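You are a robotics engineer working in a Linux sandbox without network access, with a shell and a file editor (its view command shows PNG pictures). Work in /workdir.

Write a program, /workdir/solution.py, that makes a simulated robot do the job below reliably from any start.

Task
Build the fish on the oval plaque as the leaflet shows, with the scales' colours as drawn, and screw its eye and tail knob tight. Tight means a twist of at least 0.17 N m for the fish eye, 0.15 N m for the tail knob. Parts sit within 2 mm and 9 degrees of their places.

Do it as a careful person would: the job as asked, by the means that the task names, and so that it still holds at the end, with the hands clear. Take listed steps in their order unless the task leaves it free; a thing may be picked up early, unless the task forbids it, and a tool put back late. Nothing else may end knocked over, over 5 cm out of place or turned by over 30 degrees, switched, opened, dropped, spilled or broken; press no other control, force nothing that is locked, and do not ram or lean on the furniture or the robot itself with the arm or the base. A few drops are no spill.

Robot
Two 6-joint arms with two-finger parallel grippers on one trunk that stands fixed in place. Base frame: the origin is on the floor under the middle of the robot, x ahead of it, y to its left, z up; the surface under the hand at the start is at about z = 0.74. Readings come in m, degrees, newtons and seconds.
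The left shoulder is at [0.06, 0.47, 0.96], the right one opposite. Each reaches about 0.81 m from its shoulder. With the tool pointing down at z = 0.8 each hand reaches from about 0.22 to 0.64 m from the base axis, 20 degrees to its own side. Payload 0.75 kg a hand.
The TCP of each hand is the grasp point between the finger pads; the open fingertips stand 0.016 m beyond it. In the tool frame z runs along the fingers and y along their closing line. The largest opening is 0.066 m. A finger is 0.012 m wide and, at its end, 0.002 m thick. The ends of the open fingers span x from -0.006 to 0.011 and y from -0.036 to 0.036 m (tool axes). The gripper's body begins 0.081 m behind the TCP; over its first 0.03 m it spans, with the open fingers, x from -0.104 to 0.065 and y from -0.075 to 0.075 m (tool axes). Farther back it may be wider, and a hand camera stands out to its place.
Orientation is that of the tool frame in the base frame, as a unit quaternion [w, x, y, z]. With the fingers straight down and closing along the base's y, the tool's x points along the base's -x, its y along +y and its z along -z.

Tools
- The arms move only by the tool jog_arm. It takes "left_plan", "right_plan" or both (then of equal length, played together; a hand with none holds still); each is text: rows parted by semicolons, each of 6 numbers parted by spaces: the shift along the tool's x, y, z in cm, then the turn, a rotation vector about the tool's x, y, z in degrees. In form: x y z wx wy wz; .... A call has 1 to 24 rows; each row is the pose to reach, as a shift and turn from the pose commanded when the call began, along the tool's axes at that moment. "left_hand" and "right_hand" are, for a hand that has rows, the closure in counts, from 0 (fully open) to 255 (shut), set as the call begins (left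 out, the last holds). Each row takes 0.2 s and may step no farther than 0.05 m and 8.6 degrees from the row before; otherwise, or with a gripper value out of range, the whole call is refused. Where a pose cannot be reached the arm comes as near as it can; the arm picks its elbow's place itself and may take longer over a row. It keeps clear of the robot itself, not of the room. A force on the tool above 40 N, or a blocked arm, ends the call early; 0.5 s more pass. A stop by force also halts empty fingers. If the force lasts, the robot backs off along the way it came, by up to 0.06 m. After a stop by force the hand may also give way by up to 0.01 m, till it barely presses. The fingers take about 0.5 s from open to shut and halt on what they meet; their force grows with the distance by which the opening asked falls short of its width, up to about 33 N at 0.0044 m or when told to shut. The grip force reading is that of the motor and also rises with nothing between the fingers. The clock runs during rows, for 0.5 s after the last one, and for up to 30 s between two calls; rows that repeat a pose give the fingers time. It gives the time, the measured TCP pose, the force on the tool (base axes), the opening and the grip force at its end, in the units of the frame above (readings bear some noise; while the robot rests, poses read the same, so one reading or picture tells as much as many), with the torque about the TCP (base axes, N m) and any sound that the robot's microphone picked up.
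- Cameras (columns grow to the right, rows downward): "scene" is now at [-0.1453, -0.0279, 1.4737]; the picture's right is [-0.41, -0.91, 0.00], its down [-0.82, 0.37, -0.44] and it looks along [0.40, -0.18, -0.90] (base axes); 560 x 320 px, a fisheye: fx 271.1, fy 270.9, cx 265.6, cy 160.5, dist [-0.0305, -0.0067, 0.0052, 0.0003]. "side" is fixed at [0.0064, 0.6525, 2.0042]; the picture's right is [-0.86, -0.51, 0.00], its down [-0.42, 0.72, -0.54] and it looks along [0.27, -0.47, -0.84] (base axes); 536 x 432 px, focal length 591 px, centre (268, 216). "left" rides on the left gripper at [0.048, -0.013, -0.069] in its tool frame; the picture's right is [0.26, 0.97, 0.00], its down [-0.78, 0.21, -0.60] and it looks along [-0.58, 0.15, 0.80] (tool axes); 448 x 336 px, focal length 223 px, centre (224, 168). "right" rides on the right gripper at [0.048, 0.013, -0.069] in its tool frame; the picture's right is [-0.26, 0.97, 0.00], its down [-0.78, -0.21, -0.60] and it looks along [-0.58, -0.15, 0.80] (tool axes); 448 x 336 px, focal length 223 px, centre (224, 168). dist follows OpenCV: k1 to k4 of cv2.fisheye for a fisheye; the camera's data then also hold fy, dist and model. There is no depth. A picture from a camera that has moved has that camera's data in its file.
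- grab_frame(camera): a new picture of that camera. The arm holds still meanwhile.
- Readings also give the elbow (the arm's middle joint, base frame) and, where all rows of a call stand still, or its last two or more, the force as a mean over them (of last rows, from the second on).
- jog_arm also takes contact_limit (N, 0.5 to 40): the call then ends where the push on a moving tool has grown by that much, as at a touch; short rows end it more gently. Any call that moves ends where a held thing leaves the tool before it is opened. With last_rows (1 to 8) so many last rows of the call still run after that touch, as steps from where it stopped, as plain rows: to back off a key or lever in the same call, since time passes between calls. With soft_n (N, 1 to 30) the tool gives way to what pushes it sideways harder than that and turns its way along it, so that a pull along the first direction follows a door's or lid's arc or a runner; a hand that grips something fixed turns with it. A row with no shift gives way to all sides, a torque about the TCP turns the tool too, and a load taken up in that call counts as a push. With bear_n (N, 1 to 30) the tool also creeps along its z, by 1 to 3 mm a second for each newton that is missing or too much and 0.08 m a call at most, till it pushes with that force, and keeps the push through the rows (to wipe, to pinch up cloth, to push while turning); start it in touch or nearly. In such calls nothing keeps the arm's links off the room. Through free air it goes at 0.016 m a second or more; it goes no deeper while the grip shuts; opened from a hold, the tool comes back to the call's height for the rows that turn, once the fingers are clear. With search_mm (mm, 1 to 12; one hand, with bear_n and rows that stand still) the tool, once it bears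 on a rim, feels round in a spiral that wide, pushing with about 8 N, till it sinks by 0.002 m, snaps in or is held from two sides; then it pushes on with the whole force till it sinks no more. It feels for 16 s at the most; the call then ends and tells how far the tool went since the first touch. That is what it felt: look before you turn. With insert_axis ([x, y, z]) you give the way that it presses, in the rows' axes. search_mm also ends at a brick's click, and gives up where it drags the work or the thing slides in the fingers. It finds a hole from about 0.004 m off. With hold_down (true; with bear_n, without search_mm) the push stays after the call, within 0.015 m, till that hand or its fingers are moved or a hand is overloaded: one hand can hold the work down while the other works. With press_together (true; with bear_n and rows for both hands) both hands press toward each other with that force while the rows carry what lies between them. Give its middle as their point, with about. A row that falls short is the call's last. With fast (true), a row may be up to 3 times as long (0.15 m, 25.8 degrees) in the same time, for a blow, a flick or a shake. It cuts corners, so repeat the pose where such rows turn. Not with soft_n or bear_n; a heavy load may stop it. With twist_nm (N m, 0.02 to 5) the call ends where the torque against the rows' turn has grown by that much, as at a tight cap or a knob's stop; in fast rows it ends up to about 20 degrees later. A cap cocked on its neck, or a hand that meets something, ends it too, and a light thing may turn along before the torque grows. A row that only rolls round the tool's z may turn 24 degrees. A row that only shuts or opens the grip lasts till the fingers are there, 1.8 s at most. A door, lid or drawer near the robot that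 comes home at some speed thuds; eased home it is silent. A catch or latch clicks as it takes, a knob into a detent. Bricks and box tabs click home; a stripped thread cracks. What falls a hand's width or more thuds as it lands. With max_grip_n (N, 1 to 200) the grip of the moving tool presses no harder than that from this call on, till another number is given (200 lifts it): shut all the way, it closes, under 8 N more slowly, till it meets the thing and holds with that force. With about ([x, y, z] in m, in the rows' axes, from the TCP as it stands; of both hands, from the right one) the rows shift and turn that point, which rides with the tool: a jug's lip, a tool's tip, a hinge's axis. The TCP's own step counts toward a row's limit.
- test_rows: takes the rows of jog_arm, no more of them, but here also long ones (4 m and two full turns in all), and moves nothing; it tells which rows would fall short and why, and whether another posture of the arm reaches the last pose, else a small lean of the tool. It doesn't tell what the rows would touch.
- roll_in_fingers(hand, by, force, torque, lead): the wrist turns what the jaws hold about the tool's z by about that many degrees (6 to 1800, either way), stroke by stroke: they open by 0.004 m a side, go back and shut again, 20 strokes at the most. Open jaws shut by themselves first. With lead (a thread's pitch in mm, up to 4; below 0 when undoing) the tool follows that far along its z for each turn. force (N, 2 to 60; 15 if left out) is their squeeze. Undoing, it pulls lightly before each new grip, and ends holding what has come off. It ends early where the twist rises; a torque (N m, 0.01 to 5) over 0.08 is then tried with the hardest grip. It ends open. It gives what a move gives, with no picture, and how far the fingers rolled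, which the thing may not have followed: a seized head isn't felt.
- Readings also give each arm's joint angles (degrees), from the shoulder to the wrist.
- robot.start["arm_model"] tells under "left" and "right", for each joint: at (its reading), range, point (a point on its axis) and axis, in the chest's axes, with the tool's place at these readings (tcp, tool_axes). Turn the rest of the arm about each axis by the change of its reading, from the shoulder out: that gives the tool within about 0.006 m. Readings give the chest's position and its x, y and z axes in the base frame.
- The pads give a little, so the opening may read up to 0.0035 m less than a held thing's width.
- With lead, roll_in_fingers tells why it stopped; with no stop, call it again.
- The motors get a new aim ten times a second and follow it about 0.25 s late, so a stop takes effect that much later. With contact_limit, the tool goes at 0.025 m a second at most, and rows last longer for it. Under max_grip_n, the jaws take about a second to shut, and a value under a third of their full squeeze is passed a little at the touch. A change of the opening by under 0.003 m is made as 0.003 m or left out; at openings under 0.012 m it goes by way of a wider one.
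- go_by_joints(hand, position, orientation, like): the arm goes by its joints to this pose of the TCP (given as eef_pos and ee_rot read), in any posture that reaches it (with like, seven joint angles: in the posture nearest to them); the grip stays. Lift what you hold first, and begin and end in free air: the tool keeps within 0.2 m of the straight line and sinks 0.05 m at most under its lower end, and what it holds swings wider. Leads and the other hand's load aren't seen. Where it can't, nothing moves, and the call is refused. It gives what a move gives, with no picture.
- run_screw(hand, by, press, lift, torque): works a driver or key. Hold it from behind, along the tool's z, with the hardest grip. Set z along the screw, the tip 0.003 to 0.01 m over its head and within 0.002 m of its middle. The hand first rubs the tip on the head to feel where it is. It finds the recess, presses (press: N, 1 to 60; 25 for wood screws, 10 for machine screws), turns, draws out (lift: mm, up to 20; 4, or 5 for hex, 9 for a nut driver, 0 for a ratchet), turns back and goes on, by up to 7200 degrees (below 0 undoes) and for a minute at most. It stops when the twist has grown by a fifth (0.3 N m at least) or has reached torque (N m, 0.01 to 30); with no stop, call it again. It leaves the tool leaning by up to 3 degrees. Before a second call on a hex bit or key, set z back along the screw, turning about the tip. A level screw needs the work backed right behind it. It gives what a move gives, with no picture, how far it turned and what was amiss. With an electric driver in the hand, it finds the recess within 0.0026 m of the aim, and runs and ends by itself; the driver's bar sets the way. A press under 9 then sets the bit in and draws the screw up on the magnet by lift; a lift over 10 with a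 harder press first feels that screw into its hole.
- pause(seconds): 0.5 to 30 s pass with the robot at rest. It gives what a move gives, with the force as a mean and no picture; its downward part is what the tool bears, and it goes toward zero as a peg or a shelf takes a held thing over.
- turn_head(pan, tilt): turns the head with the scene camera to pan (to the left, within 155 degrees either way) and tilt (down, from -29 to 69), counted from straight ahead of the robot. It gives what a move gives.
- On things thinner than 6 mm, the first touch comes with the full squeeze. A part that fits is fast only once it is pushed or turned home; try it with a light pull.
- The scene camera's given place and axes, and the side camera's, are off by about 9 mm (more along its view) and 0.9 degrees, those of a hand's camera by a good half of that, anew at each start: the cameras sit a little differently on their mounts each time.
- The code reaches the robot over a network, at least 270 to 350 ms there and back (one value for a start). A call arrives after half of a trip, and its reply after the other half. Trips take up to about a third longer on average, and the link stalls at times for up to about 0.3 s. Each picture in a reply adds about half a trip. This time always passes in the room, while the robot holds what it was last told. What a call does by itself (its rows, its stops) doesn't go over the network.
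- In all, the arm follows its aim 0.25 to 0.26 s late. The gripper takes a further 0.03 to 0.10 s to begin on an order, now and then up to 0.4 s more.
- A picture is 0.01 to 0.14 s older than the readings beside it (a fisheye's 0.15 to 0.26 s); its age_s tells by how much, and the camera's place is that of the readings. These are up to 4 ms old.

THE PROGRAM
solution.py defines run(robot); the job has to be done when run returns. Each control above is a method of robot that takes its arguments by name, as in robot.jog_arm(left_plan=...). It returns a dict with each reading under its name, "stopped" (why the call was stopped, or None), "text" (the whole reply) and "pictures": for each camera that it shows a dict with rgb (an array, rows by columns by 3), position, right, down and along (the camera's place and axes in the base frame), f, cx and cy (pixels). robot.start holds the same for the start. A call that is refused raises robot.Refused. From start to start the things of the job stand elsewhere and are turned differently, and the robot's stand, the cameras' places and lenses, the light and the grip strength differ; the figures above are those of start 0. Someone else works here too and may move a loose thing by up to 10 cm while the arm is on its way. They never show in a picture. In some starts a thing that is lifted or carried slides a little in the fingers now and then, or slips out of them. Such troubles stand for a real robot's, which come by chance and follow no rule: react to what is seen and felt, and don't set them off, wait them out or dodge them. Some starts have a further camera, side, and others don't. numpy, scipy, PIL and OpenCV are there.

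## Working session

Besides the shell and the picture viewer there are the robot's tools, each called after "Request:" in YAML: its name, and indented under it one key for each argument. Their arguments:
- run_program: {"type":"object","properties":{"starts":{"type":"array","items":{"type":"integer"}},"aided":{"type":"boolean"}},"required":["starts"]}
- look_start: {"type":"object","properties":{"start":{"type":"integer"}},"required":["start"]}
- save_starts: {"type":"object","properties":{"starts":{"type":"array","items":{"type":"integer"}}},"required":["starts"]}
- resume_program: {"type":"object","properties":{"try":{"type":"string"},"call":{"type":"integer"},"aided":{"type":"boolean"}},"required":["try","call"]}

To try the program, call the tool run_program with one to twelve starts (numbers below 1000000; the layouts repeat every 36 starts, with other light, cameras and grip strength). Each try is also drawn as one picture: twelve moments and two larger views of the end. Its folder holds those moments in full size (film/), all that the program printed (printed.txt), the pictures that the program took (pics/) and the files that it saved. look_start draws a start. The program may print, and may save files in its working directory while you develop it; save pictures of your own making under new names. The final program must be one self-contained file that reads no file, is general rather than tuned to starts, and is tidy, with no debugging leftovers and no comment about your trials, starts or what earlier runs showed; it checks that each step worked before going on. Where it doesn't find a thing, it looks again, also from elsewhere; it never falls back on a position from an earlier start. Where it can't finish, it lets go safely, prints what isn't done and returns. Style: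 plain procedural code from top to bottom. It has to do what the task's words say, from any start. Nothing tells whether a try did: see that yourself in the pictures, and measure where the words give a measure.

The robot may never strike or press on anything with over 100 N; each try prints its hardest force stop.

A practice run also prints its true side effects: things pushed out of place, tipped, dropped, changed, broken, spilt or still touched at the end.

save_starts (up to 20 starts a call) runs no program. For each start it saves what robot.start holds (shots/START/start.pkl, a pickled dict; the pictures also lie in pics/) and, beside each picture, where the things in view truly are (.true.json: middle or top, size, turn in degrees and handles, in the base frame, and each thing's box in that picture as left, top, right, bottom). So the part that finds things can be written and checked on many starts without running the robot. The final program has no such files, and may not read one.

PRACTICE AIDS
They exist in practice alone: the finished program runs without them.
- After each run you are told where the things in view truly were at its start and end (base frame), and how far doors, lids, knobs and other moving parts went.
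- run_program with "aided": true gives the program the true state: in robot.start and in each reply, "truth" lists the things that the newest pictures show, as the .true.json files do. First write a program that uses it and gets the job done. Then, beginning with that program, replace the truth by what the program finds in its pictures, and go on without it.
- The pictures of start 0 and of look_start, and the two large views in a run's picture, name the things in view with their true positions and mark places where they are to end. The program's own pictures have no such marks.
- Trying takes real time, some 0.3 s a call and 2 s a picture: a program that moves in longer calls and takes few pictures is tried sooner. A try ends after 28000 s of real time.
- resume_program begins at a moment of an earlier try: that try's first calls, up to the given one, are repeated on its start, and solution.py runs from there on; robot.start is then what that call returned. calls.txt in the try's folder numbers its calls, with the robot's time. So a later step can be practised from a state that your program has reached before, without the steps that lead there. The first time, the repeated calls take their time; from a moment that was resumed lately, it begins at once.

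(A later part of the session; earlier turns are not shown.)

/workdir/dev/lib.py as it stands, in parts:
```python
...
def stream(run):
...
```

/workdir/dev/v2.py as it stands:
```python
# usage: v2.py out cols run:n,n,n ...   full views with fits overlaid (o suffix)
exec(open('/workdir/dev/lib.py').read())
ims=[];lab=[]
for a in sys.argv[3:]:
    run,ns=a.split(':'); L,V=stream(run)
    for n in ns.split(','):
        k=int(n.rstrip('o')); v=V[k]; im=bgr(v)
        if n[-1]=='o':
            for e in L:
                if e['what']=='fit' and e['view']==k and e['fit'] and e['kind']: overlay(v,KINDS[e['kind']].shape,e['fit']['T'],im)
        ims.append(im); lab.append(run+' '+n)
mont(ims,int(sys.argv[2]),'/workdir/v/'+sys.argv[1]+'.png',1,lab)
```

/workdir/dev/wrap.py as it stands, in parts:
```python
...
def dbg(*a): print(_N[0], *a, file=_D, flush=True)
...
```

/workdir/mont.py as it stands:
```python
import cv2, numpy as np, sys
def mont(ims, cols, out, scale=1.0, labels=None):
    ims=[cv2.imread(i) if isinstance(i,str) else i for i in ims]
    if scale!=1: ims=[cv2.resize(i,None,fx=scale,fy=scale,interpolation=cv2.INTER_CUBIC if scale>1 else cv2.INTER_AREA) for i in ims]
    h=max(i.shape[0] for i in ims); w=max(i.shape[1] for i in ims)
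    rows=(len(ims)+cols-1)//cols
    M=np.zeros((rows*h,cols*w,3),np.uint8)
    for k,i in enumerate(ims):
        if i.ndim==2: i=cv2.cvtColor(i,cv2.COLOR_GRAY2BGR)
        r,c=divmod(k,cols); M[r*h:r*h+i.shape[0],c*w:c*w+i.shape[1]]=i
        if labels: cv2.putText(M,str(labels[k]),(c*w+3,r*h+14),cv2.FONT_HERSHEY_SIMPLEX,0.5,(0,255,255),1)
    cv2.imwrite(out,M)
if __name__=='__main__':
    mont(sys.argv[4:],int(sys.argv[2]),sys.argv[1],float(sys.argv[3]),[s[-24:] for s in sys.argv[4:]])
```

```bash
cd /workdir; cat > dev/d.sh <<'EOF'
#!/bin/bash
# d.sh run from to [pattern to drop]
awk -v a=$2 -v b=$3 '($1+0>=a && $1+0<=b)' /workdir/runs/$1/dbg.txt | grep -Ev "${4:-XXXX}" | sed -E 's/ +/ /g; s/\[ /[/g; s/ \]/]/g; s/array//g' | cut -c1-${W:-190}
EOF
chmod +x dev/d.sh; dev/d.sh 012_start13 45 210 'fit track_(part|plaque|work)'
```

```text
46 sighted [-1.35 -4.21 0.8 0.19 -1.46 0.29] tool off [-3.61 4.14 -39.52 0.47 1.37 0.55]
48 sighted [-1.03 -4.21 1.29 0.47 -0.75 0.21] tool off [0.11 -3.06 -16.22 0.66 -0.53 -0.08]
50 sighted [-0.94 -4.16 1.15 0.13 -0.92 0.15] tool off [1.2 1.14 0.34 -0.63 0.08 0.1]
51 grip 0.015
54 fit measure_load 54 fin 0.64 strain 1.1 x [-0.41 0.14 1.29 0.34 2.04 -0.23]
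54 aim True [-0.12 0.68 25.81 0.57 1.98 -0.23] held [2.58 0.03 21.97]
56 fit measure_load 56 fin 0.69 strain 0.0 x [0.04 0.02 -0.18 0.23 0.12 0.01]
56 aim True [0.24 1.18 15.78 0.47 0.2 0.2] held [2.54 0.05 22.15]
58 fit measure_load 58 fin 0.73 strain 0.1 x [0.03 -0.04 -0.04 -0.41 0.29 -0.04]
58 aim True [-0.23 0.75 10.18 -0.16 0.49 0.41] held [2.51 0.01 22.19]
59 entering [-0.25 0.31 1.87 -0.04 0.08 0.03] [-2.6, -1.7, 8.1]
60 home [0.32 0.1 1.78 0.01 -0.1 -0.2] [-2.5, -1.4, 13.8]
64 fit is_seated 64 fin 0.84 strain 0.9 x [-0.45 0.18 1.71 0.71 -0.61 0.14]
64 RESULT fin [-0.45 0.18 1.71 0.71 -0.61 0.14] 0.8358874222925736 (([450.15, -242.52, 756.]), 44.0, 0, [0.756, 0.774])
64 ===== fin [0.4 -0.79] right 0.0 q [-43. 39. 91. 0. 50. -85.] False t 105.7
67 NOT SEEN
70 ===== fin [0.4 -0.79] right 0.0 q [-43. 39. 91. 0. 50. -86.] False t 118.2
72 NOT SEEN
75 ===== fin [0.4 -0.79] right 0.0 q [-43. 39. 91. 0. 50. -86.] False t 126.5
77 NOT SEEN
80 ===== fin [0.4 -0.79] right 0.0 q [-43. 39. 91. 0. 50. -86.] False t 135.1
82 NOT SEEN
85 ===== fin [0.4 -0.79] right 0.0 q [-43. 39. 91. 0. 50. -86.] False t 144.0
87 NOT SEEN
90 ===== fin [0.4 -0.79] right 0.0 q [-43. 39. 91. 0. 50. -86.] False t 152.4
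92 NOT SEEN
95 ===== tail [0.46 -0.55] right 0.0 q [-10. 32. 106. 0. 43. -101.] False t 160.8
97 sighted [2.05 2.67 0.92 -0.19 0.01 -0.24] tool off [-4.66 4.23 -40.13 0.5 -0.01 -0.34]
99 sighted [2.04 2.24 1.5 0.74 -0.53 -0.4] tool off [0.07 -0.33 -14.51 -0.7 -0.55 -0.56]
101 sighted [2.11 2.41 1.3 0.46 -0.21 -0.34] tool off [0.76 0.8 0.74 -0.05 0.26 -0.08]
102 grip 0.0217
105 fit measure_load 105 tail 0.65 strain 2.6 x [0.95 -0.17 1.63 -1.55 -0.76 -0.11]
105 aim True [-1.17 -3.95 44.25 -1.84 -0.39 -0.25] held [3.5 0.17 21.24]
107 fit measure_load 107 tail 0.75 strain 3.4 x [-0.25 0.35 -0.34 2.65 0.39 -0.14]
107 aim True [0.44 -0.86 34.24 2.48 0.3 -0.22] held [3.24 -0.17 21.6]
109 fit measure_load 109 tail 0.74 strain 0.3 x [0.1 -0.08 0.15 -0.71 -0.2 -0.01]
109 aim True [-0.39 -1.5 30.83 -0.55 -0.23 0.02] held [3.35 -0.09 21.45]
111 fit measure_load 111 tail 0.77 strain 0.1 x [-0.02 -0.06 -0.04 -0.47 0.01 0.]
111 aim True [0.87 -0.52 29.41 -0.79 -0.18 0.01] held [3.32 -0.04 21.49]
113 fit measure_load 113 tail 0.78 strain 0.5 x [-0.09 0.16 -0.18 1.01 0.11 -0.02]
113 aim True [1.44 -0.29 26.41 0.91 -0.15 -0.09] held [3.23 -0.19 21.67]
114 entering [0.43 -0.53 20.02 -0.11 -0.2 0.11] [-6.8, -5.3, -0.3]
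115 home [1.89 -0.83 0.93 -0.26 -0.15 0.05] [-3.5, -3.6, 10.6]
119 fit is_seated 119 tail 0.81 strain 0.1 x [-0.05 0.16 -0.33 -0.37 0.71 -0.43]
119 RESULT tail [-0.05 0.16 -0.33 -0.37 0.71 -0.43] 0.8089029024794092 (([382.74, -197.94, 756.]), -86.0, 0, [0.756, 0.772])
119 ===== teal scale [0.5 -0.03] right 3.9 q [47. 64. 41. -7. 65. -146.] False t 197.6
122 sighted [4.42 -0.03 -0.5 0.04 -0.39 -0.99] tool off [4.69 -2.93 -39.35 0.46 -0.29 -0.77]
124 sighted [4.41 0.17 -0.2 -0.68 -0.56 -0.89] tool off [1.45 -0.48 -12.56 0.6 0.32 0.09]
126 NOT SEEN
127 grip 0.0117
131 fit measure_load 131 scale 0.87 strain 0.3 x [-0.3 -0.18 0.01 -1.43 1.17 -0.12]
131 aim True [-1.86 -1.47 25.03 -1.29 1.56 -0.26] held [-0.1 -0.07 29.4]
133 fit measure_load 133 scale 0.88 strain 0.1 x [-0.05 -0.08 -0.35 -0.16 0.03 -0.01]
133 aim True [0.58 -1.5 15.01 -0.64 0.13 -0.14] held [-0.27 -0.05 29.72]
135 fit measure_load 135 scale 0.88 strain 0.0 x [0.02 0.04 0.05 0.15 0. 0.09]
135 aim True [-0.24 1.21 11.69 0.49 0.14 0.23] held [-0.23 -0.06 29.68]
137 fit measure_load 137 scale 0.88 strain 0.2 x [0.03 0.05 0.43 0.22 0.38 0.07]
137 aim True [-0.64 1. 9.23 0.42 0.36 0.25] held [-0.07 -0.07 29.27]
139 fit measure_load 139 scale 0.87 strain 0.3 x [-0.12 0.03 0.18 0.3 0.76 -0.04]
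139 aim True [-0.94 0.34 7.74 0.36 1. -0.17] held [-0.09 -0.18 29.08]
140 entering [-1.65 1.85 5.44 0.37 0.02 0.09] [-8.3, -5.5, 11.6]
141 SEARCHED [2.83 0.77 1.56 0.64 0.54 1.03] , tilt: [-31.8, 68.8]
142 home [2.96 0.65 0.25 0.61 0.7 0.85] [-2.7, 0.4, 6.2]
146 fit is_seated 146 scale 0.83 strain 0.3 x [-0.35 0.33 0.84 0.17 -0.03 -1.23]
146 RESULT teal scale [-0.35 0.33 0.84 0.17 -0.03 -1.23] 0.8262557209459521 (([385.72, -232.71, 756.]), -87.0, 0, [0.756, 0.777])
146 ===== head [0.29 -0.61] right 0.2 q [-31. 13. 139. 1. 28. 139.] False t 254.7
150 sighted [-3.13 -0.84 -1. 0.39 0.13 0.14] tool off [-1.42 18.34 -40.82 0.32 0.06 0.25]
152 sighted [-3.05 -0.59 -1.18 0.2 0.23 0.21] tool off [0.01 17.35 -14.71 -0.35 -0.13 0.11]
153 STOPPED jog_arm stopped in row 4 (right hand): the force on the tool passed its limit at 48 N (the readings are from after the stop); the commanded pose is now the measured one
154 sighted [-3.05 -0.44 -1.47 -0.15 0.4 0.22] tool off [-1.81 21.35 -7.04 -0.59 -0.26 -0.41]
155 grip 0.0
155 DROPPED
158 ===== tail knob [0.47 -0.65] right 0.0 q [-24. 37. 95. 0. 47. -24.] False t 281.9
161 sighted [0.67 -0.11 3.23 -0.2 -0.98 -2.01] tool off [-2.43 -1. -39.9 0.09 0.56 -1.96]
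163 sighted [0.36 -0.05 3.38 -0.17 -1.83 0.35] tool off [-3.22 -0.9 -17.55 0.36 0.78 2.33]
165 sighted [0.44 -0.19 2.6 -0.01 -2.34 1.47] tool off [-1.77 0.84 -2.78 0.23 0.62 1.1]
166 grip 0.0201
169 fit measure_load 169 tail knob 0.10 strain 0.1 x [-0.13 0.08 -0.23 0.62 -0.01 0.]
169 aim True [-0.26 1.69 30.91 0.7 -0.5 0.32] held [1.51 0.03 22.4]
171 fit measure_load 171 tail knob 0.06 strain 1.0 x [0.18 0.93 0.85 2.47 0.04 0.03]
171 aim True [0.2 1.27 20.52 0.36 -0.17 0.04] held [1.51 0.03 22.4]
173 fit measure_load 173 tail knob 0.10 strain 1.0 x [0.09 1.2 0.89 1.56 0.03 0.05]
173 aim True [0.6 1.31 15.94 0.3 -0.19 0.18] held [1.51 0.03 22.4]
175 fit measure_load 175 tail knob 0.19 strain 1.3 x [0.06 1.36 1. 0.07 -0.12 -0.04]
175 aim True [1.29 0.96 12.38 0.24 -0.23 0.19] held [1.51 0.03 22.4]
177 fit measure_load 177 tail knob 0.23 strain 1.4 x [0.06 1.47 0.98 0.08 -0.13 -0.07]
177 aim True [1.77 0.33 11.11 0.05 -0.3 0.21] held [1.51 0.03 22.4]
178 on stud [0.88 2.49 10.62 0.25 -0.16 0.13] [-3.6, -3.5, 10.6] [-0.22, 0.27, -0.03] 0.0193 36.0]
180 STOPPED roll_in_fingers the grip shut on nothing
180 rolled [8.17 -4.23 1.6 -0.74 0.05 57.15] [1.1, 0.2, 0.7] [-0.15, 0.23, -0.03] 0.0 -21.0]
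182 STOPPED roll_in_fingers the jaws are shut, and hold nothing
182 rolled [8.17 -4.23 1.3 -0.73 0.05 57.15] [0.8, 0.0, 1.0] [-0.14, 0.21, -0.06] 0.0 -21.0]
184 STOPPED roll_in_fingers the jaws are shut, and hold nothing
184 rolled [8.17 -4.34 1.1 -0.75 0.05 57.16] [1.2, 0.6, 1.1] [-0.09, 0.17, -0.01] 0.0 -21.0]
186 STOPPED roll_in_fingers the jaws are shut, and hold nothing
186 rolled [8.26 -4.33 1.2 -0.68 0.05 57.15] [0.0, 0.7, 0.5] [-0.09, 0.17, -0.02] 0.0 -21.0]
191 fit is_seated 191 tail knob 0.13 strain 0.1 x [0.04 -0.29 -0.45 -0.03 0.56 -0.3]
191 RESULT tail knob [0.04 -0.29 -0.45 -0.03 0.56 -0.3] 0.12833038700887578 None
191 ===== eye [0.21 -0.71] right 7.2 q [-49. 23. 128. -17. 42. 149.] [0.29 -0.6] t 358.3
194 sighted [5.54 1.21 1.35 -0.34 1.21 1.4] tool off [-14.32 -1.18 -34.51 1.07 2.26 1.37]
196 sighted [4.95 1.12 -0.08 -0.35 1.74 -1.03] tool off [-1.57 0.36 -17.16 -0.4 1.83 -1.99]
198 NOT SEEN
199 grip 0.0
199 DROPPED
```

```bash
cd /workdir && python3 dev/v2.py a 3 012_start13:67o,126o,152,165,169,179,181,196,198o; python3 - <<'EOF'
exec(open('/workdir/dev/lib.py').read())
L,V=stream('012_start13')
for e in L:
    if e['what']=='call' and e['n'] in (149,151,180):
        print(e['n'],[l for l in e['r']['text'].split('\n') if not l.startswith(('left_','chest','head p','time'))])
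EOF
dev/d.sh 012_start13 67 67;dev/d.sh 012_start13 126 126; dev/d.sh 012_start13 160 166; dev/d.sh 012_start13 194 199
```

```text
149 ['right_eef_pos: [0.2928, -0.622, 0.8127]', 'right_ee_rot: [0.002, 0.994, 0.108, -0.006]', 'right_wrist_force: [1.1, -1.2, 3.2]', 'right_ft_torque: [0.23, 0.16, -0.07]', 'right_width: 0.066', 'right_gripper_force: 0.1', 'right_joint angles: [-32.7, 7.1, 0.0, 135.3, -0.9, 37.8, 135.6]', 'right_elbow: [0.141, -0.5221, 1.25]', "right joints allow a turn about the tool's z of: [40.0, -310.0]"]
151 ['right_eef_pos: [0.2942, -0.6209, 0.7865]', 'right_ee_rot: [0.007, 0.994, 0.11, -0.005]', 'right_wrist_force: [0.7, -1.7, 4.2]', 'right_ft_torque: [0.08, 0.22, 0.05]', 'right_width: 0.052', 'right_gripper_force: 0.0', 'right_joint angles: [-32.2, 11.9, 0.0, 136.3, -1.6, 31.8, 136.5]', 'right_elbow: [0.1621, -0.5338, 1.2411]', "right joints allow a turn about the tool's z of: [40.0, -310.0]"]
180 ['right_eef_pos: [0.3826, -0.2052, 0.7945]', 'right_ee_rot: [-0.013, -0.519, 0.855, -0.015]', 'right_wrist_force: [1.1, 0.2, 0.7]', 'right_mean force: [0.31, -0.02, 1.92]', 'right_ft_torque: [-0.15, 0.23, -0.03]', 'right_width: 0.0', 'right_gripper_force: 22.9', 'right_joint angles: [40.1, 29.2, 0.0, 102.2, -2.0, 50.4, -21.2]', 'right_elbow: [0.2121, -0.342, 1.1929]', 'stops so far: 1, the hardest at 48 N', 'fingers rolled: 120.0', 'strokes: 2', 'stopped: the grip shut on nothing']
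67 fit track_part 67 fin 0.49 strain 1.3 x [1.25 -2.89 1.48 -0.68 -0.69 -0.12]
67 NOT SEEN
126 fit track_part 126 scale 0.56 strain 0.2 x [-0.05 -0.22 -0.57 -0.2 0.39 0.13]
126 NOT SEEN
161 fit track_part 161 tail knob 0.20 strain 0.6 x [-0.39 -0.13 1.53 -0.09 -0.32 -0.8]
161 fit track_part 161 tail knob 0.64 strain 2.9 x [-0.27 0.02 3.79 -0.22 -1.32 -2.01]
161 sighted [0.67 -0.11 3.23 -0.2 -0.98 -2.01] tool off [-2.43 -1. -39.9 0.09 0.56 -1.96]
163 fit track_part 163 tail knob 0.67 strain 0.9 x [0.08 -0.02 0.26 0.05 -0.96 2.34]
163 sighted [0.36 -0.05 3.38 -0.17 -1.83 0.35] tool off [-3.22 -0.9 -17.55 0.36 0.78 2.33]
165 fit track_part 165 tail knob 0.59 strain 0.5 x [0.23 -0.19 -0.89 0.18 -0.56 1.1]
165 sighted [0.44 -0.19 2.6 -0.01 -2.34 1.47] tool off [-1.77 0.84 -2.78 0.23 0.62 1.1]
166 grip 0.0201
194 fit track_part 194 eye 0.80 strain 2.8 x [5.17 1.19 1.62 -0.33 1.33 1.45]
194 sighted [5.54 1.21 1.35 -0.34 1.21 1.4] tool off [-14.32 -1.18 -34.51 1.07 2.26 1.37]
196 fit track_part 196 eye 0.72 strain 1.1 x [-0.98 0.16 -1.64 0.07 0.63 -2.42]
196 sighted [4.95 1.12 -0.08 -0.35 1.74 -1.03] tool off [-1.57 0.36 -17.16 -0.4 1.83 -1.99]
198 fit track_part 198 eye 0.60 strain 1.6 x [-0.93 0.02 -0.97 0.19 -0.43 -7.85]
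198 NOT SEEN
199 grip 0.0
199 DROPPED
```

View /workdir/v/a.png

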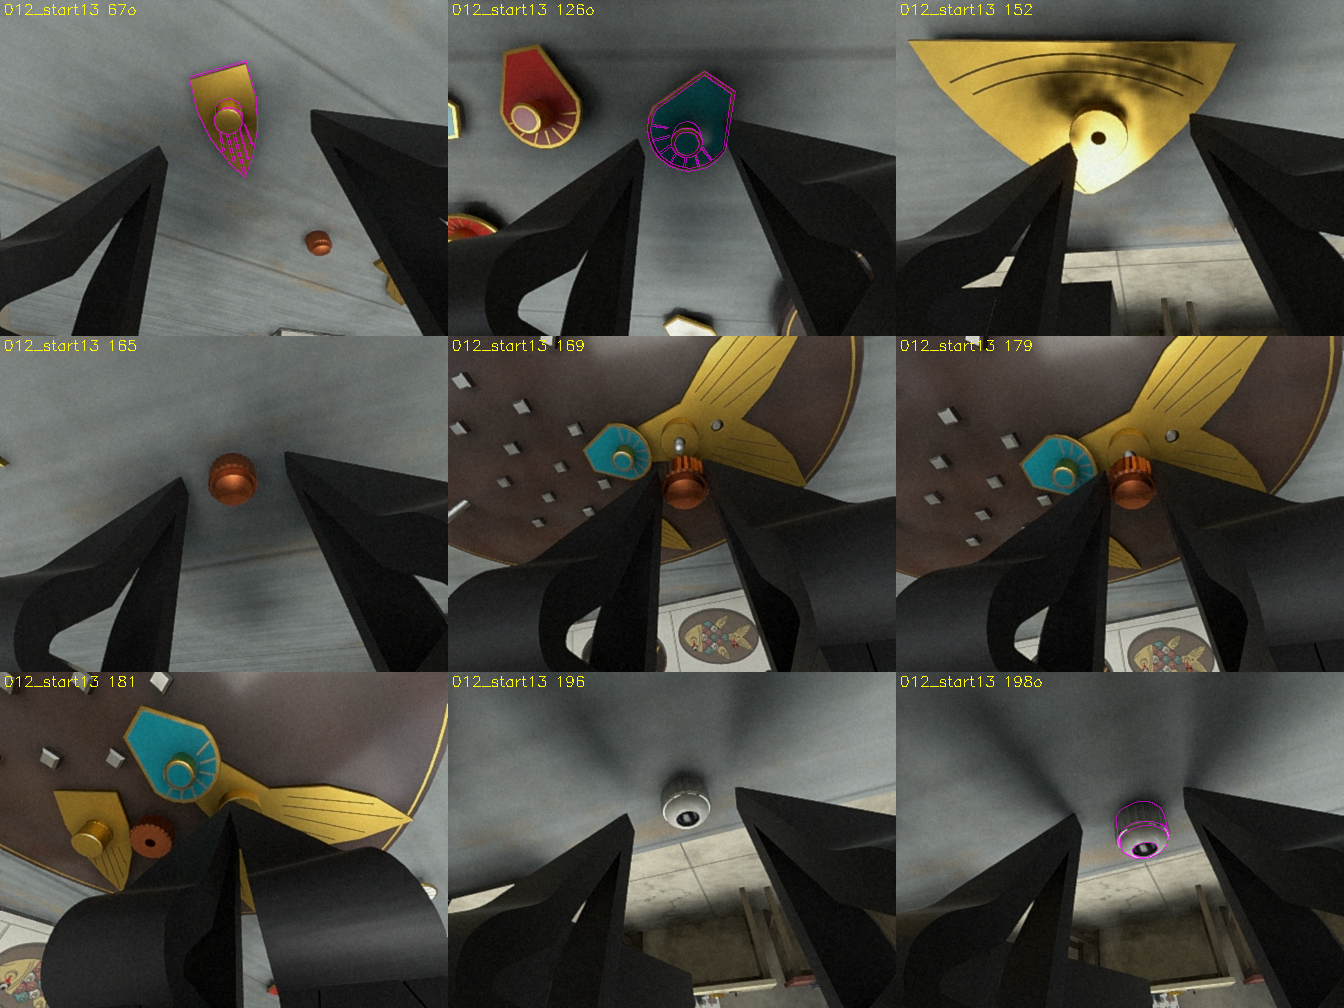

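```bash
cd /workdir && for r in 5 1 9; do echo "#### $r"; W=170 dev/d.sh 012_start$r 44 400 'fit |sighted|aim |grip 0.0[0-9]' | sed -E "s/, tilt: \[[^]]*\]//" ; done | awk '{k=$0; sub(/^[0-9]+ /,"",k); sub(/ t [0-9.]+$/,"",k); sub(/ q .*/,"",k); if (c[k]++<2) print}'; grep -E "^(fingers|strokes|stopped|sound|heard|why|[a-z])" runs/012_start{5,9,1}/dbg.txt | cut -d: -f2- | sort | uniq -c | sort -rn | head -30
```

```text
#### 5
44 [('white scale', 1), ('tail', 3), ('fin', 5), ('fin', 2), ('tail knob', 2), ('eye', 1), ('white scale', 2), ('red scale', 3), ('red scale', 1), ('teal scale', 3), ('re
44 ===== fin [0.45 -0.6] right 0.3 q [-19. 31. 107. 0. 42. 146.] False t 54.6
65 entering [0.62 0.59 1.61 0.23 0.17 0.03] [-9.9, -7.0, 4.2]
66 home [1.34 0.46 0.85 -0.02 -0.14 -0.03] [1.4, 2.4, 8.7]
70 RESULT fin [-0.12 -0.15 1. -0.46 -0.64 -0.3] 0.9042598363015426 (([483.2 , -130.43, 756.]), 38.0, 0, [0.756, 0.774])
70 ===== fin [0.6 -0.5] right 4.1 q [-8. 40. 93. 26. 28. 129.] False t 115.4
92 entering [-1.29 -1.01 5.69 -0.36 0.33 -0.21] [-5.7, -8.2, 13.4]
93 STOPPED jog_arm stopped in row 4 (right hand): it sank and bears again, or is held from two sides; the commanded pose is now the measured one
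93 SEARCHED [2.36 -1.37 0.12 0.28 0.66 -0.89] 
94 home [2.17 -1.36 0.63 -0.55 -0.26 0.17] [2.5, 6.8, -8.2]
98 RESULT fin [0.18 -0.25 0.73 -2.09 0.01 1.16] 0.9432466077952333 (([354.34, -125.99, 756.]), 139.0, 0, [0.756, 0.774])
98 ===== tail [0.44 -0.49] right 0.0 q [-2. 27. 114. 0. 38. -95.] False t 183.0
118 entering [-1.77 0.7 23.12 0.5 0.29 0.17] [0.4, 0.1, 0.8]
119 home [-0.96 0.41 0.99 0.14 0.43 0.28] [-7.6, -7.8, 2.2]
123 RESULT tail [0.45 0.09 -0.54 -0.43 0.85 -0.14] 0.7923591517020964 (([420.13, -79.98, 756.]), -92.0, 0, [0.756, 0.772])
123 ===== teal scale [0.46 0.09] left 4.8 q [-44. 54. 59. 0. 67. 92.] [0.29 0.02] t 222.8
127 NOT SEEN
130 ===== teal scale [0.46 0.09] left 4.8 q [-44. 54. 59. -0. 67. 92.] [0.29 0.02] t 239.1
142 set down [0.86 1.69 8.5 0.48 -0.02 -0.21] [-5.0, 11.2, 19.9]
146 ===== teal scale [0.29 0.02] right 0.1 q [65. 53. 61. -0. 68. 51.] False t 264.0
167 entering [-3.8 1.38 3.75 0.41 0.35 0.4] [4.8, 4.0, 8.3]
168 SEARCHED [-3.09 0.74 0.24 1.15 0.43 -1.27] 
169 home [-3.59 0.64 0.44 1.01 0.28 -1.34] [-6.3, -12.6, 11.3]
173 RESULT teal scale [-0.49 0.2 -0.22 -0.48 -0.29 4.44] 0.8465917969782959 (([419.82, -113.7 , 756.]), -88.0, 0, [0.756, 0.777])
173 ===== tail knob [0.34 -0.57] right 0.0 q [-20. 19. 133. -0. 28. -17.] False t 323.9
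179 STOPPED jog_arm stopped in row 4 (right hand): the force on the tool passed its limit at 40 N (the readings are from after the stop); the commanded pose is now the me
181 grip 0.0
181 DROPPED
184 ===== tail knob [0.34 -0.57] right 0.0 q [-20. 19. 133. 0. 28. -21.] False t 343.5
203 on stud [-1.39 4.39 13.72 1.1 0.44 0.54] [-4.7, -6.3, 8.9] [-0.16, 0.03, 0.07] 0.0196 50.0]
205 STOPPED roll_in_fingers the grip shut on nothing
205 rolled [1.37 14.95 7.72 0.37 -1.5 -123.72] [1.1, 1.0, 2.4] [-0.1, 0.15, 0.03] 0.0003 174.0]
207 STOPPED roll_in_fingers the jaws are shut, and hold nothing
207 rolled [1.48 14.75 7.41 0.38 -1.54 -123.72] [-0.8, -0.8, 0.4] [-0.02, 0.05, 0.0] 0.0003 174.0]
209 STOPPED roll_in_fingers the jaws are shut, and hold nothing
209 rolled [1.48 14.75 7.21 0.38 -1.55 -123.72] [-0.5, -1.1, 0.9] [-0.01, 0.01, 0.03] 0.0003 174.0]
211 rolled [1.49 14.64 7.01 0.39 -1.58 -123.71] [-1.1, -1.5, 0.1] [0.02, 0.02, 0.02] 0.0003 174.0]
216 RESULT tail knob [0.13 -0.33 -0.05 2.1 0.55 -0.26] 0.3570817370748657 None
216 ===== eye [0.59 -0.59] right 0.0 q [-12. 52. 66. -0. 63. -6.] False t 405.9
236 on stud [-2.63 1.85 11.37 0.86 0.56 0.] [-2.3, -0.7, 10.5] [-0.18, 0.19, 0.0] 0.0224 51.0]
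238 STOPPED roll_in_fingers the grip shut on nothing
238 rolled [-2.54 -0.51 -11.67 -2.18 6.43 -38.99] [-1.7, -2.2, 1.6] [0.04, 0.07, 0.0] 0.0065 90.0]
240 rolled [-6.91 9.32 -25.94 -9.25 19.39 -128.66] [-2.2, -0.6, 1.3] [-0.12, 0.09, 0.05] 0.066 175.0]
242 STOPPED roll_in_fingers it turns too hard, or the strokes slip, at about 0.23 N m
242 rolled [-10.71 -1.89 -24.16 -3.93 4.1 -19.42] [1.7, 3.5, -2.5] [0.25, -0.21, -0.07] 0.0653 67.0]
244 rolled [-3.25 4.16 -25.94 -13.04 17.07 -135.] [-2.5, -0.4, 0.7] [0.1, -0.19, -0.07] 0.066 175.0]
249 RESULT eye [-0.47 0.69 0.13 0.69 -0.06 -0.53] 0.03228722221190872 None
#### 1
44 [('white scale', 2), ('red scale', 2), ('tail knob', 3), ('white scale', 2), ('teal scale', 4), ('tail', 4), ('fin', 4), ('head', 3), ('fin', 3), ('eye', 1), ('white s
44 ===== fin [0.39 -0.75] right 0.0 q [-40. 34. 101. 0. 45. -64.] False t 52.5
59 entering [0.48 -0.67 2.29 0.02 -0.18 0.13] [-10.7, -7.5, 6.1]
60 home [0.64 -0.72 2.02 -0.13 -0.15 0.01] [-6.5, -5.7, 13.6]
64 RESULT fin [0.3 -0.1 0.91 0.93 0.4 0.55] 0.9014895479349639 (([439.66, -225.99, 756.]), 41.0, 0, [0.756, 0.774])
64 ===== fin [0.5 -0.74] right 0.0 q [-31. 47. 74. 0. 58. -72.] False t 99.0
81 entering [1.76 -1.64 5.29 -0.25 0.14 0.2] [-1.1, -0.7, 18.2]
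82 SEARCHED [-2.52 -1.44 -0.23 1.19 -0.33 0.46] 
83 home [-3.09 -2.37 -0.04 1.01 -0.33 1.07] [-5.3, 0.7, -3.4]
87 RESULT fin [0.03 -0.5 -0.52 -0.26 -1.08 0.92] 0.9260521170551513 (([313.65, -225.62, 756.]), 141.0, 0, [0.756, 0.774])
87 ===== tail [0.53 -0.56] right 0.0 q [-11. 41. 87. -0. 53. 101.] False t 150.5
96 grip 0.0
96 DROPPED
99 ===== tail [0.53 -0.56] right 0.0 q [-12. 41. 87. 0. 52. 101.] False t 174.3
149 ===== teal scale [0.46 0.02] right 4.7 q [56. 58. 54. -19. 50. -132.] False t 251.2
170 STOPPED jog_arm stopped in row 1 (right hand): the held thing left the tool; the commanded pose is now the measured one
170 entering [3.25 17.09 7.96 -0.07 0.44 -0.38] [0.9, 1.4, 0.1]
171 SEARCHED [3.5 25.58 -0.41 0.71 0.95 1.26] 
172 home [10.59 20.59 -2.53 1.6 1.22 -0.83] [9.1, 2.5, 0.9]
176 RESULT teal scale [-2.2 2.35 0.15 -0.08 -0.46 -0.49] 0.1369906740764999 (([384.16, -209.16, 746.]), -114.0, 29, [0.746, 0.793])
176 ===== head [0.35 -0.54] right 0.2 q [-14. 17. 132. -0. 32. -138.] False t 316.2
187 ===== head [0.37 -0.54] right 0.4 q [-13. 18. 129. -0. 32. -147.] False t 337.4
197 ===== head [0.37 -0.54] right 0.2 q [-13. 19. 128. -0. 33. 141.] False t 352.2
208 ===== head [0.4 -0.57] right 0.2 q [-16. 23. 120. 0. 37. 138.] False t 375.2
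214 NOT SEEN
218 ===== head [0.43 -0.59] right 0.2 q [-18. 27. 112. 0. 41. 134.] False t 390.6
223 STOPPED jog_arm stopped in row 5 (right hand): the force on the tool passed its limit at 44 N (the readings are from after the stop); the commanded pose is now the me
228 ===== head [0.44 -0.59] right 0.2 q [-18. 28. 110. 0. 42. 133.] False t 405.5
245 entering [0.33 3.5 29.49 0.64 -0.1 -0.5] [1.2, 0.8, 2.1]
246 home [13.32 12.16 13.82 1.96 -0.23 0.63] [-6.9, -10.1, 34.9]
250 RESULT head [0.07 0.02 0.31 -0.17 0.26 -1.31] 0.003807308053280667 None
250 ===== tail knob [0.24 -0.46] right 6.8 q [2. 8. 157. 0. 15. 160.] False t 439.9
260 ===== tail knob [0.23 -0.47] right 7.0 q [0. 7. 158. -0. 15. -161.] False t 457.1
272 ===== tail knob [0.24 -0.46] right 7.3 q [-1. 19. 140. 3. 45. 3.] [0.31 -0.48] t 486.1
283 ===== tail knob [0.24 -0.47] right 6.9 q [0. 20. 139. -0. 45. -0.] [0.31 -0.48] t 510.3
293 ===== tail knob [0.24 -0.47] right 6.7 q [1. 8. 157. -0. 15. -163.] False t 529.9
304 ===== tail knob [0.24 -0.47] right 6.5 q [1. 8. 157. 0. 15. -162.] False t 554.0
314 ===== eye [0.22 -0.56] right 4.4 q [-29. 8. 157. 0. 15. 149.] False t 573.7
326 ===== eye [0.21 -0.56] right 5.5 q [-29. 8. 157. -0. 15. 153.] False t 602.6
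336 ===== eye [0.21 -0.56] right 5.0 q [-29. 8. 157. -0. 15. 148.] False t 621.6
346 ===== eye [0.21 -0.56] right 7.5 q [-16. 18. 142. -16. 42. -13.] [0.33 -0.48] t 640.8
357 ===== eye [0.21 -0.56] right 4.3 q [-29. 8. 157. -0. 15. 150.] False t 665.1
368 ===== eye [0.21 -0.56] right 7.5 q [-17. 18. 142. -16. 42. -13.] [0.33 -0.48] t 689.4
#### 9
44 [('white scale', 4), ('red scale', 2), ('teal scale', 3), ('head', 2), ('teal scale', 3), ('teal scale', 1), ('eye', 3), ('tail', 7), ('red scale', 5), ('fin', 4), ('t
44 ===== fin [0.24 -0.72] right 3.4 q [-55. 19. 131. 1. 30. 114.] False t 54.5
53 STOPPED jog_arm stopped in row 7 (right hand): the held thing left the tool; the commanded pose is now the measured one
56 ===== fin [0.59 -0.77] right 3.0 q [-26. 59. 52. -13. 58. 49.] False t 96.1
75 entering [2.41 -2.63 7.04 -0.39 -0.61 -0.44] [-6.9, -4.3, 18.9]
76 SEARCHED [3.4 -6.45 7.71 -1.46 -0.93 0.98] 
77 home [3.96 -0.45 7.15 -1.7 -0.72 2.26] [1.1, -1.5, 13.1]
81 RESULT fin [2.21 -1.75 6.1 6.26 -0.54 0.84] 0.43929734286607525 (([421.51, -283.81, 753.]), 40.0, 12, [0.753, 0.784])
81 ===== tail [0.52 -0.59] right 0.0 q [-15. 41. 87. 0. 52. 38.] False t 152.2
91 ===== tail [0.52 -0.59] right 0.0 q [-15. 41. 86. 0. 53. 39.] False t 170.7
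111 ===== tail [0.53 -0.59] right 0.0 q [-15. 42. 85. 0. 53. 40.] False t 202.9
121 ===== tail [0.53 -0.59] right 0.0 q [-15. 42. 85. 0. 53. 40.] False t 219.0
141 ===== teal scale [0.4 -0.07] right 0.0 q [50. 48. 71. -0. 61. -54.] False t 250.7
152 ===== teal scale [0.34 0.03] right 0.4 q [61. 59. 49. 0. 72. 57.] False t 269.7
172 entering [3.82 4.31 7.03 1.16 -1.21 1.96] [-3.5, -4.0, 13.0]
173 STOPPED jog_arm stopped in row 4 (right hand): it sank and bears again, or is held from two sides; the commanded pose is now the measured one
173 SEARCHED [0.55 -1.39 2.25 1.61 -0.74 -0.86] 
174 home [0.55 -0.79 2.27 -0. -0.23 0.06] [-13.5, -7.9, 10.9]
178 RESULT teal scale [-0.08 -0.2 0.79 1.18 -1.42 -0.41] 0.8639064527569911 (([346.28, -269.71, 756.]), -93.0, 0, [0.756, 0.777])
178 ===== head [0.31 -0.57] right 0.0 q [-22. 14. 138. 0. 29. 44.] False t 320.0
199 entering [-1.97 1.67 29.68 0.36 0.38 -0.13] [1.1, -0.1, 0.8]
200 SEARCHED [1.14 0.12 10.56 0.09 1.87 0.62] 
201 home [0.96 0.33 -0.83 0.04 0.06 -0.09] [-4.5, -1.5, 1.4]
205 RESULT head [-1.21 0.06 -2.36 0.96 0.78 0.04] 0.863567146451846 None
205 ===== tail knob [0.43 -0.74] right 0.0 q [-36. 38. 93. 0. 48. -38.] False t 372.8
220 on stud [-0.46 2.33 11.28 0.52 0.19 0.22] [-0.4, -0.4, 12.8] [-0.26, 0.21, 0.07] 0.0194 35.0 
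222 rolled [0.66 -0.78 7.26 -0.78 0.76 -89.75] [-2.3, -2.1, 2.5] [-0.02, 0.03, -0.03] 0.0 125.0 
224 rolled [0.55 -0.68 7.16 -0.78 0.78 -89.75] [-1.6, -1.1, 0.8] [-0.02, 0.05, -0.04] 0.0 125.0 
226 rolled [0.44 -0.59 7.06 -0.78 0.77 -89.75] [-2.0, -1.8, 2.2] [-0.04, 0.03, -0.02] 0.0 125.0 
228 rolled [0.43 -0.49 6.96 -0.78 0.78 -89.76] [-1.7, -1.8, 1.4] [0.01, 0.07, 0.02] 0.0 125.0 
233 RESULT tail knob [0.16 -0.15 0.18 0.02 0.09 -0.03] 0.006608716444979845 None
233 ===== eye [0.49 -0.72] right 0.0 q [-30. 45. 80. 0. 55. -29.] False t 437.5
252 on stud [-2.57 6.15 9.18 1.75 0.55 -0.38] [2.0, -1.4, 13.9] [-0.01, 0.34, 0.01] 0.0224 12.0 
254 rolled [-1.65 3.65 3.66 3.27 -1.69 39.] [-2.1, -0.7, 2.6] [0.06, -0.01, -0.07] 0.0054 -28.0 
256 STOPPED roll_in_fingers it turns too hard, or the strokes slip, at about 0.21 N m
256 rolled [-5.03 4.87 -1.79 -6.02 4.75 -87.43] [-1.1, -0.7, 0.0] [0.08, -0.19, -0.06] 0.0659 100.0 
258 rolled [3.72 4.77 -8.1 -6.91 4.15 -87.98] [3.8, 0.0, -2.1] [-0.11, 0.2, 0.09] 0.0659 98.0 
260 STOPPED roll_in_fingers the twist at the wrist rose to the torque asked for
260 rolled [-4.75 3.74 -9.07 -4.38 2.38 -58.46] [0.3, -0.2, 1.1] [0.04, 0.2, -0.09] 0.0651 72.0 
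265 RESULT eye [0.23 -0.38 0.02 0.16 0.03 -0.02] 0.01502193148201958 None
      8 stops so far: 1, the hardest at 40 N
      6 strokes: 0
      6 stopped: the jaws are shut, and hold nothing 
      6 fingers rolled: 0.0
      4 strokes: 2
      4 stopped: the grip shut on nothing 
      3 stopped in row 4 (right hand): it sank and bears again, or is held from two sides; the commanded pose is now the measured one
      2 strokes: 4 
      2 strokes: 3
      2 stops so far: 1, the hardest at 40 N 
      2 fingers rolled: 100.0
      1 strokes: 5
      1 strokes: 3 
      1 stopped: the twist at the wrist rose to the torque asked for 
      1 stopped: it turns too hard, or the strokes slip, at about 0.23 N m 
      1 stopped: it turns too hard, or the strokes slip, at about 0.21 N m 
      1 fingers rolled: 92.0
      1 fingers rolled: 80.0
      1 fingers rolled: 62.0
      1 fingers rolled: 464.0
      1 fingers rolled: 304.0
      1 fingers rolled: 210.0
      1 fingers rolled: 140.0
      1 fingers rolled: 1.0
```

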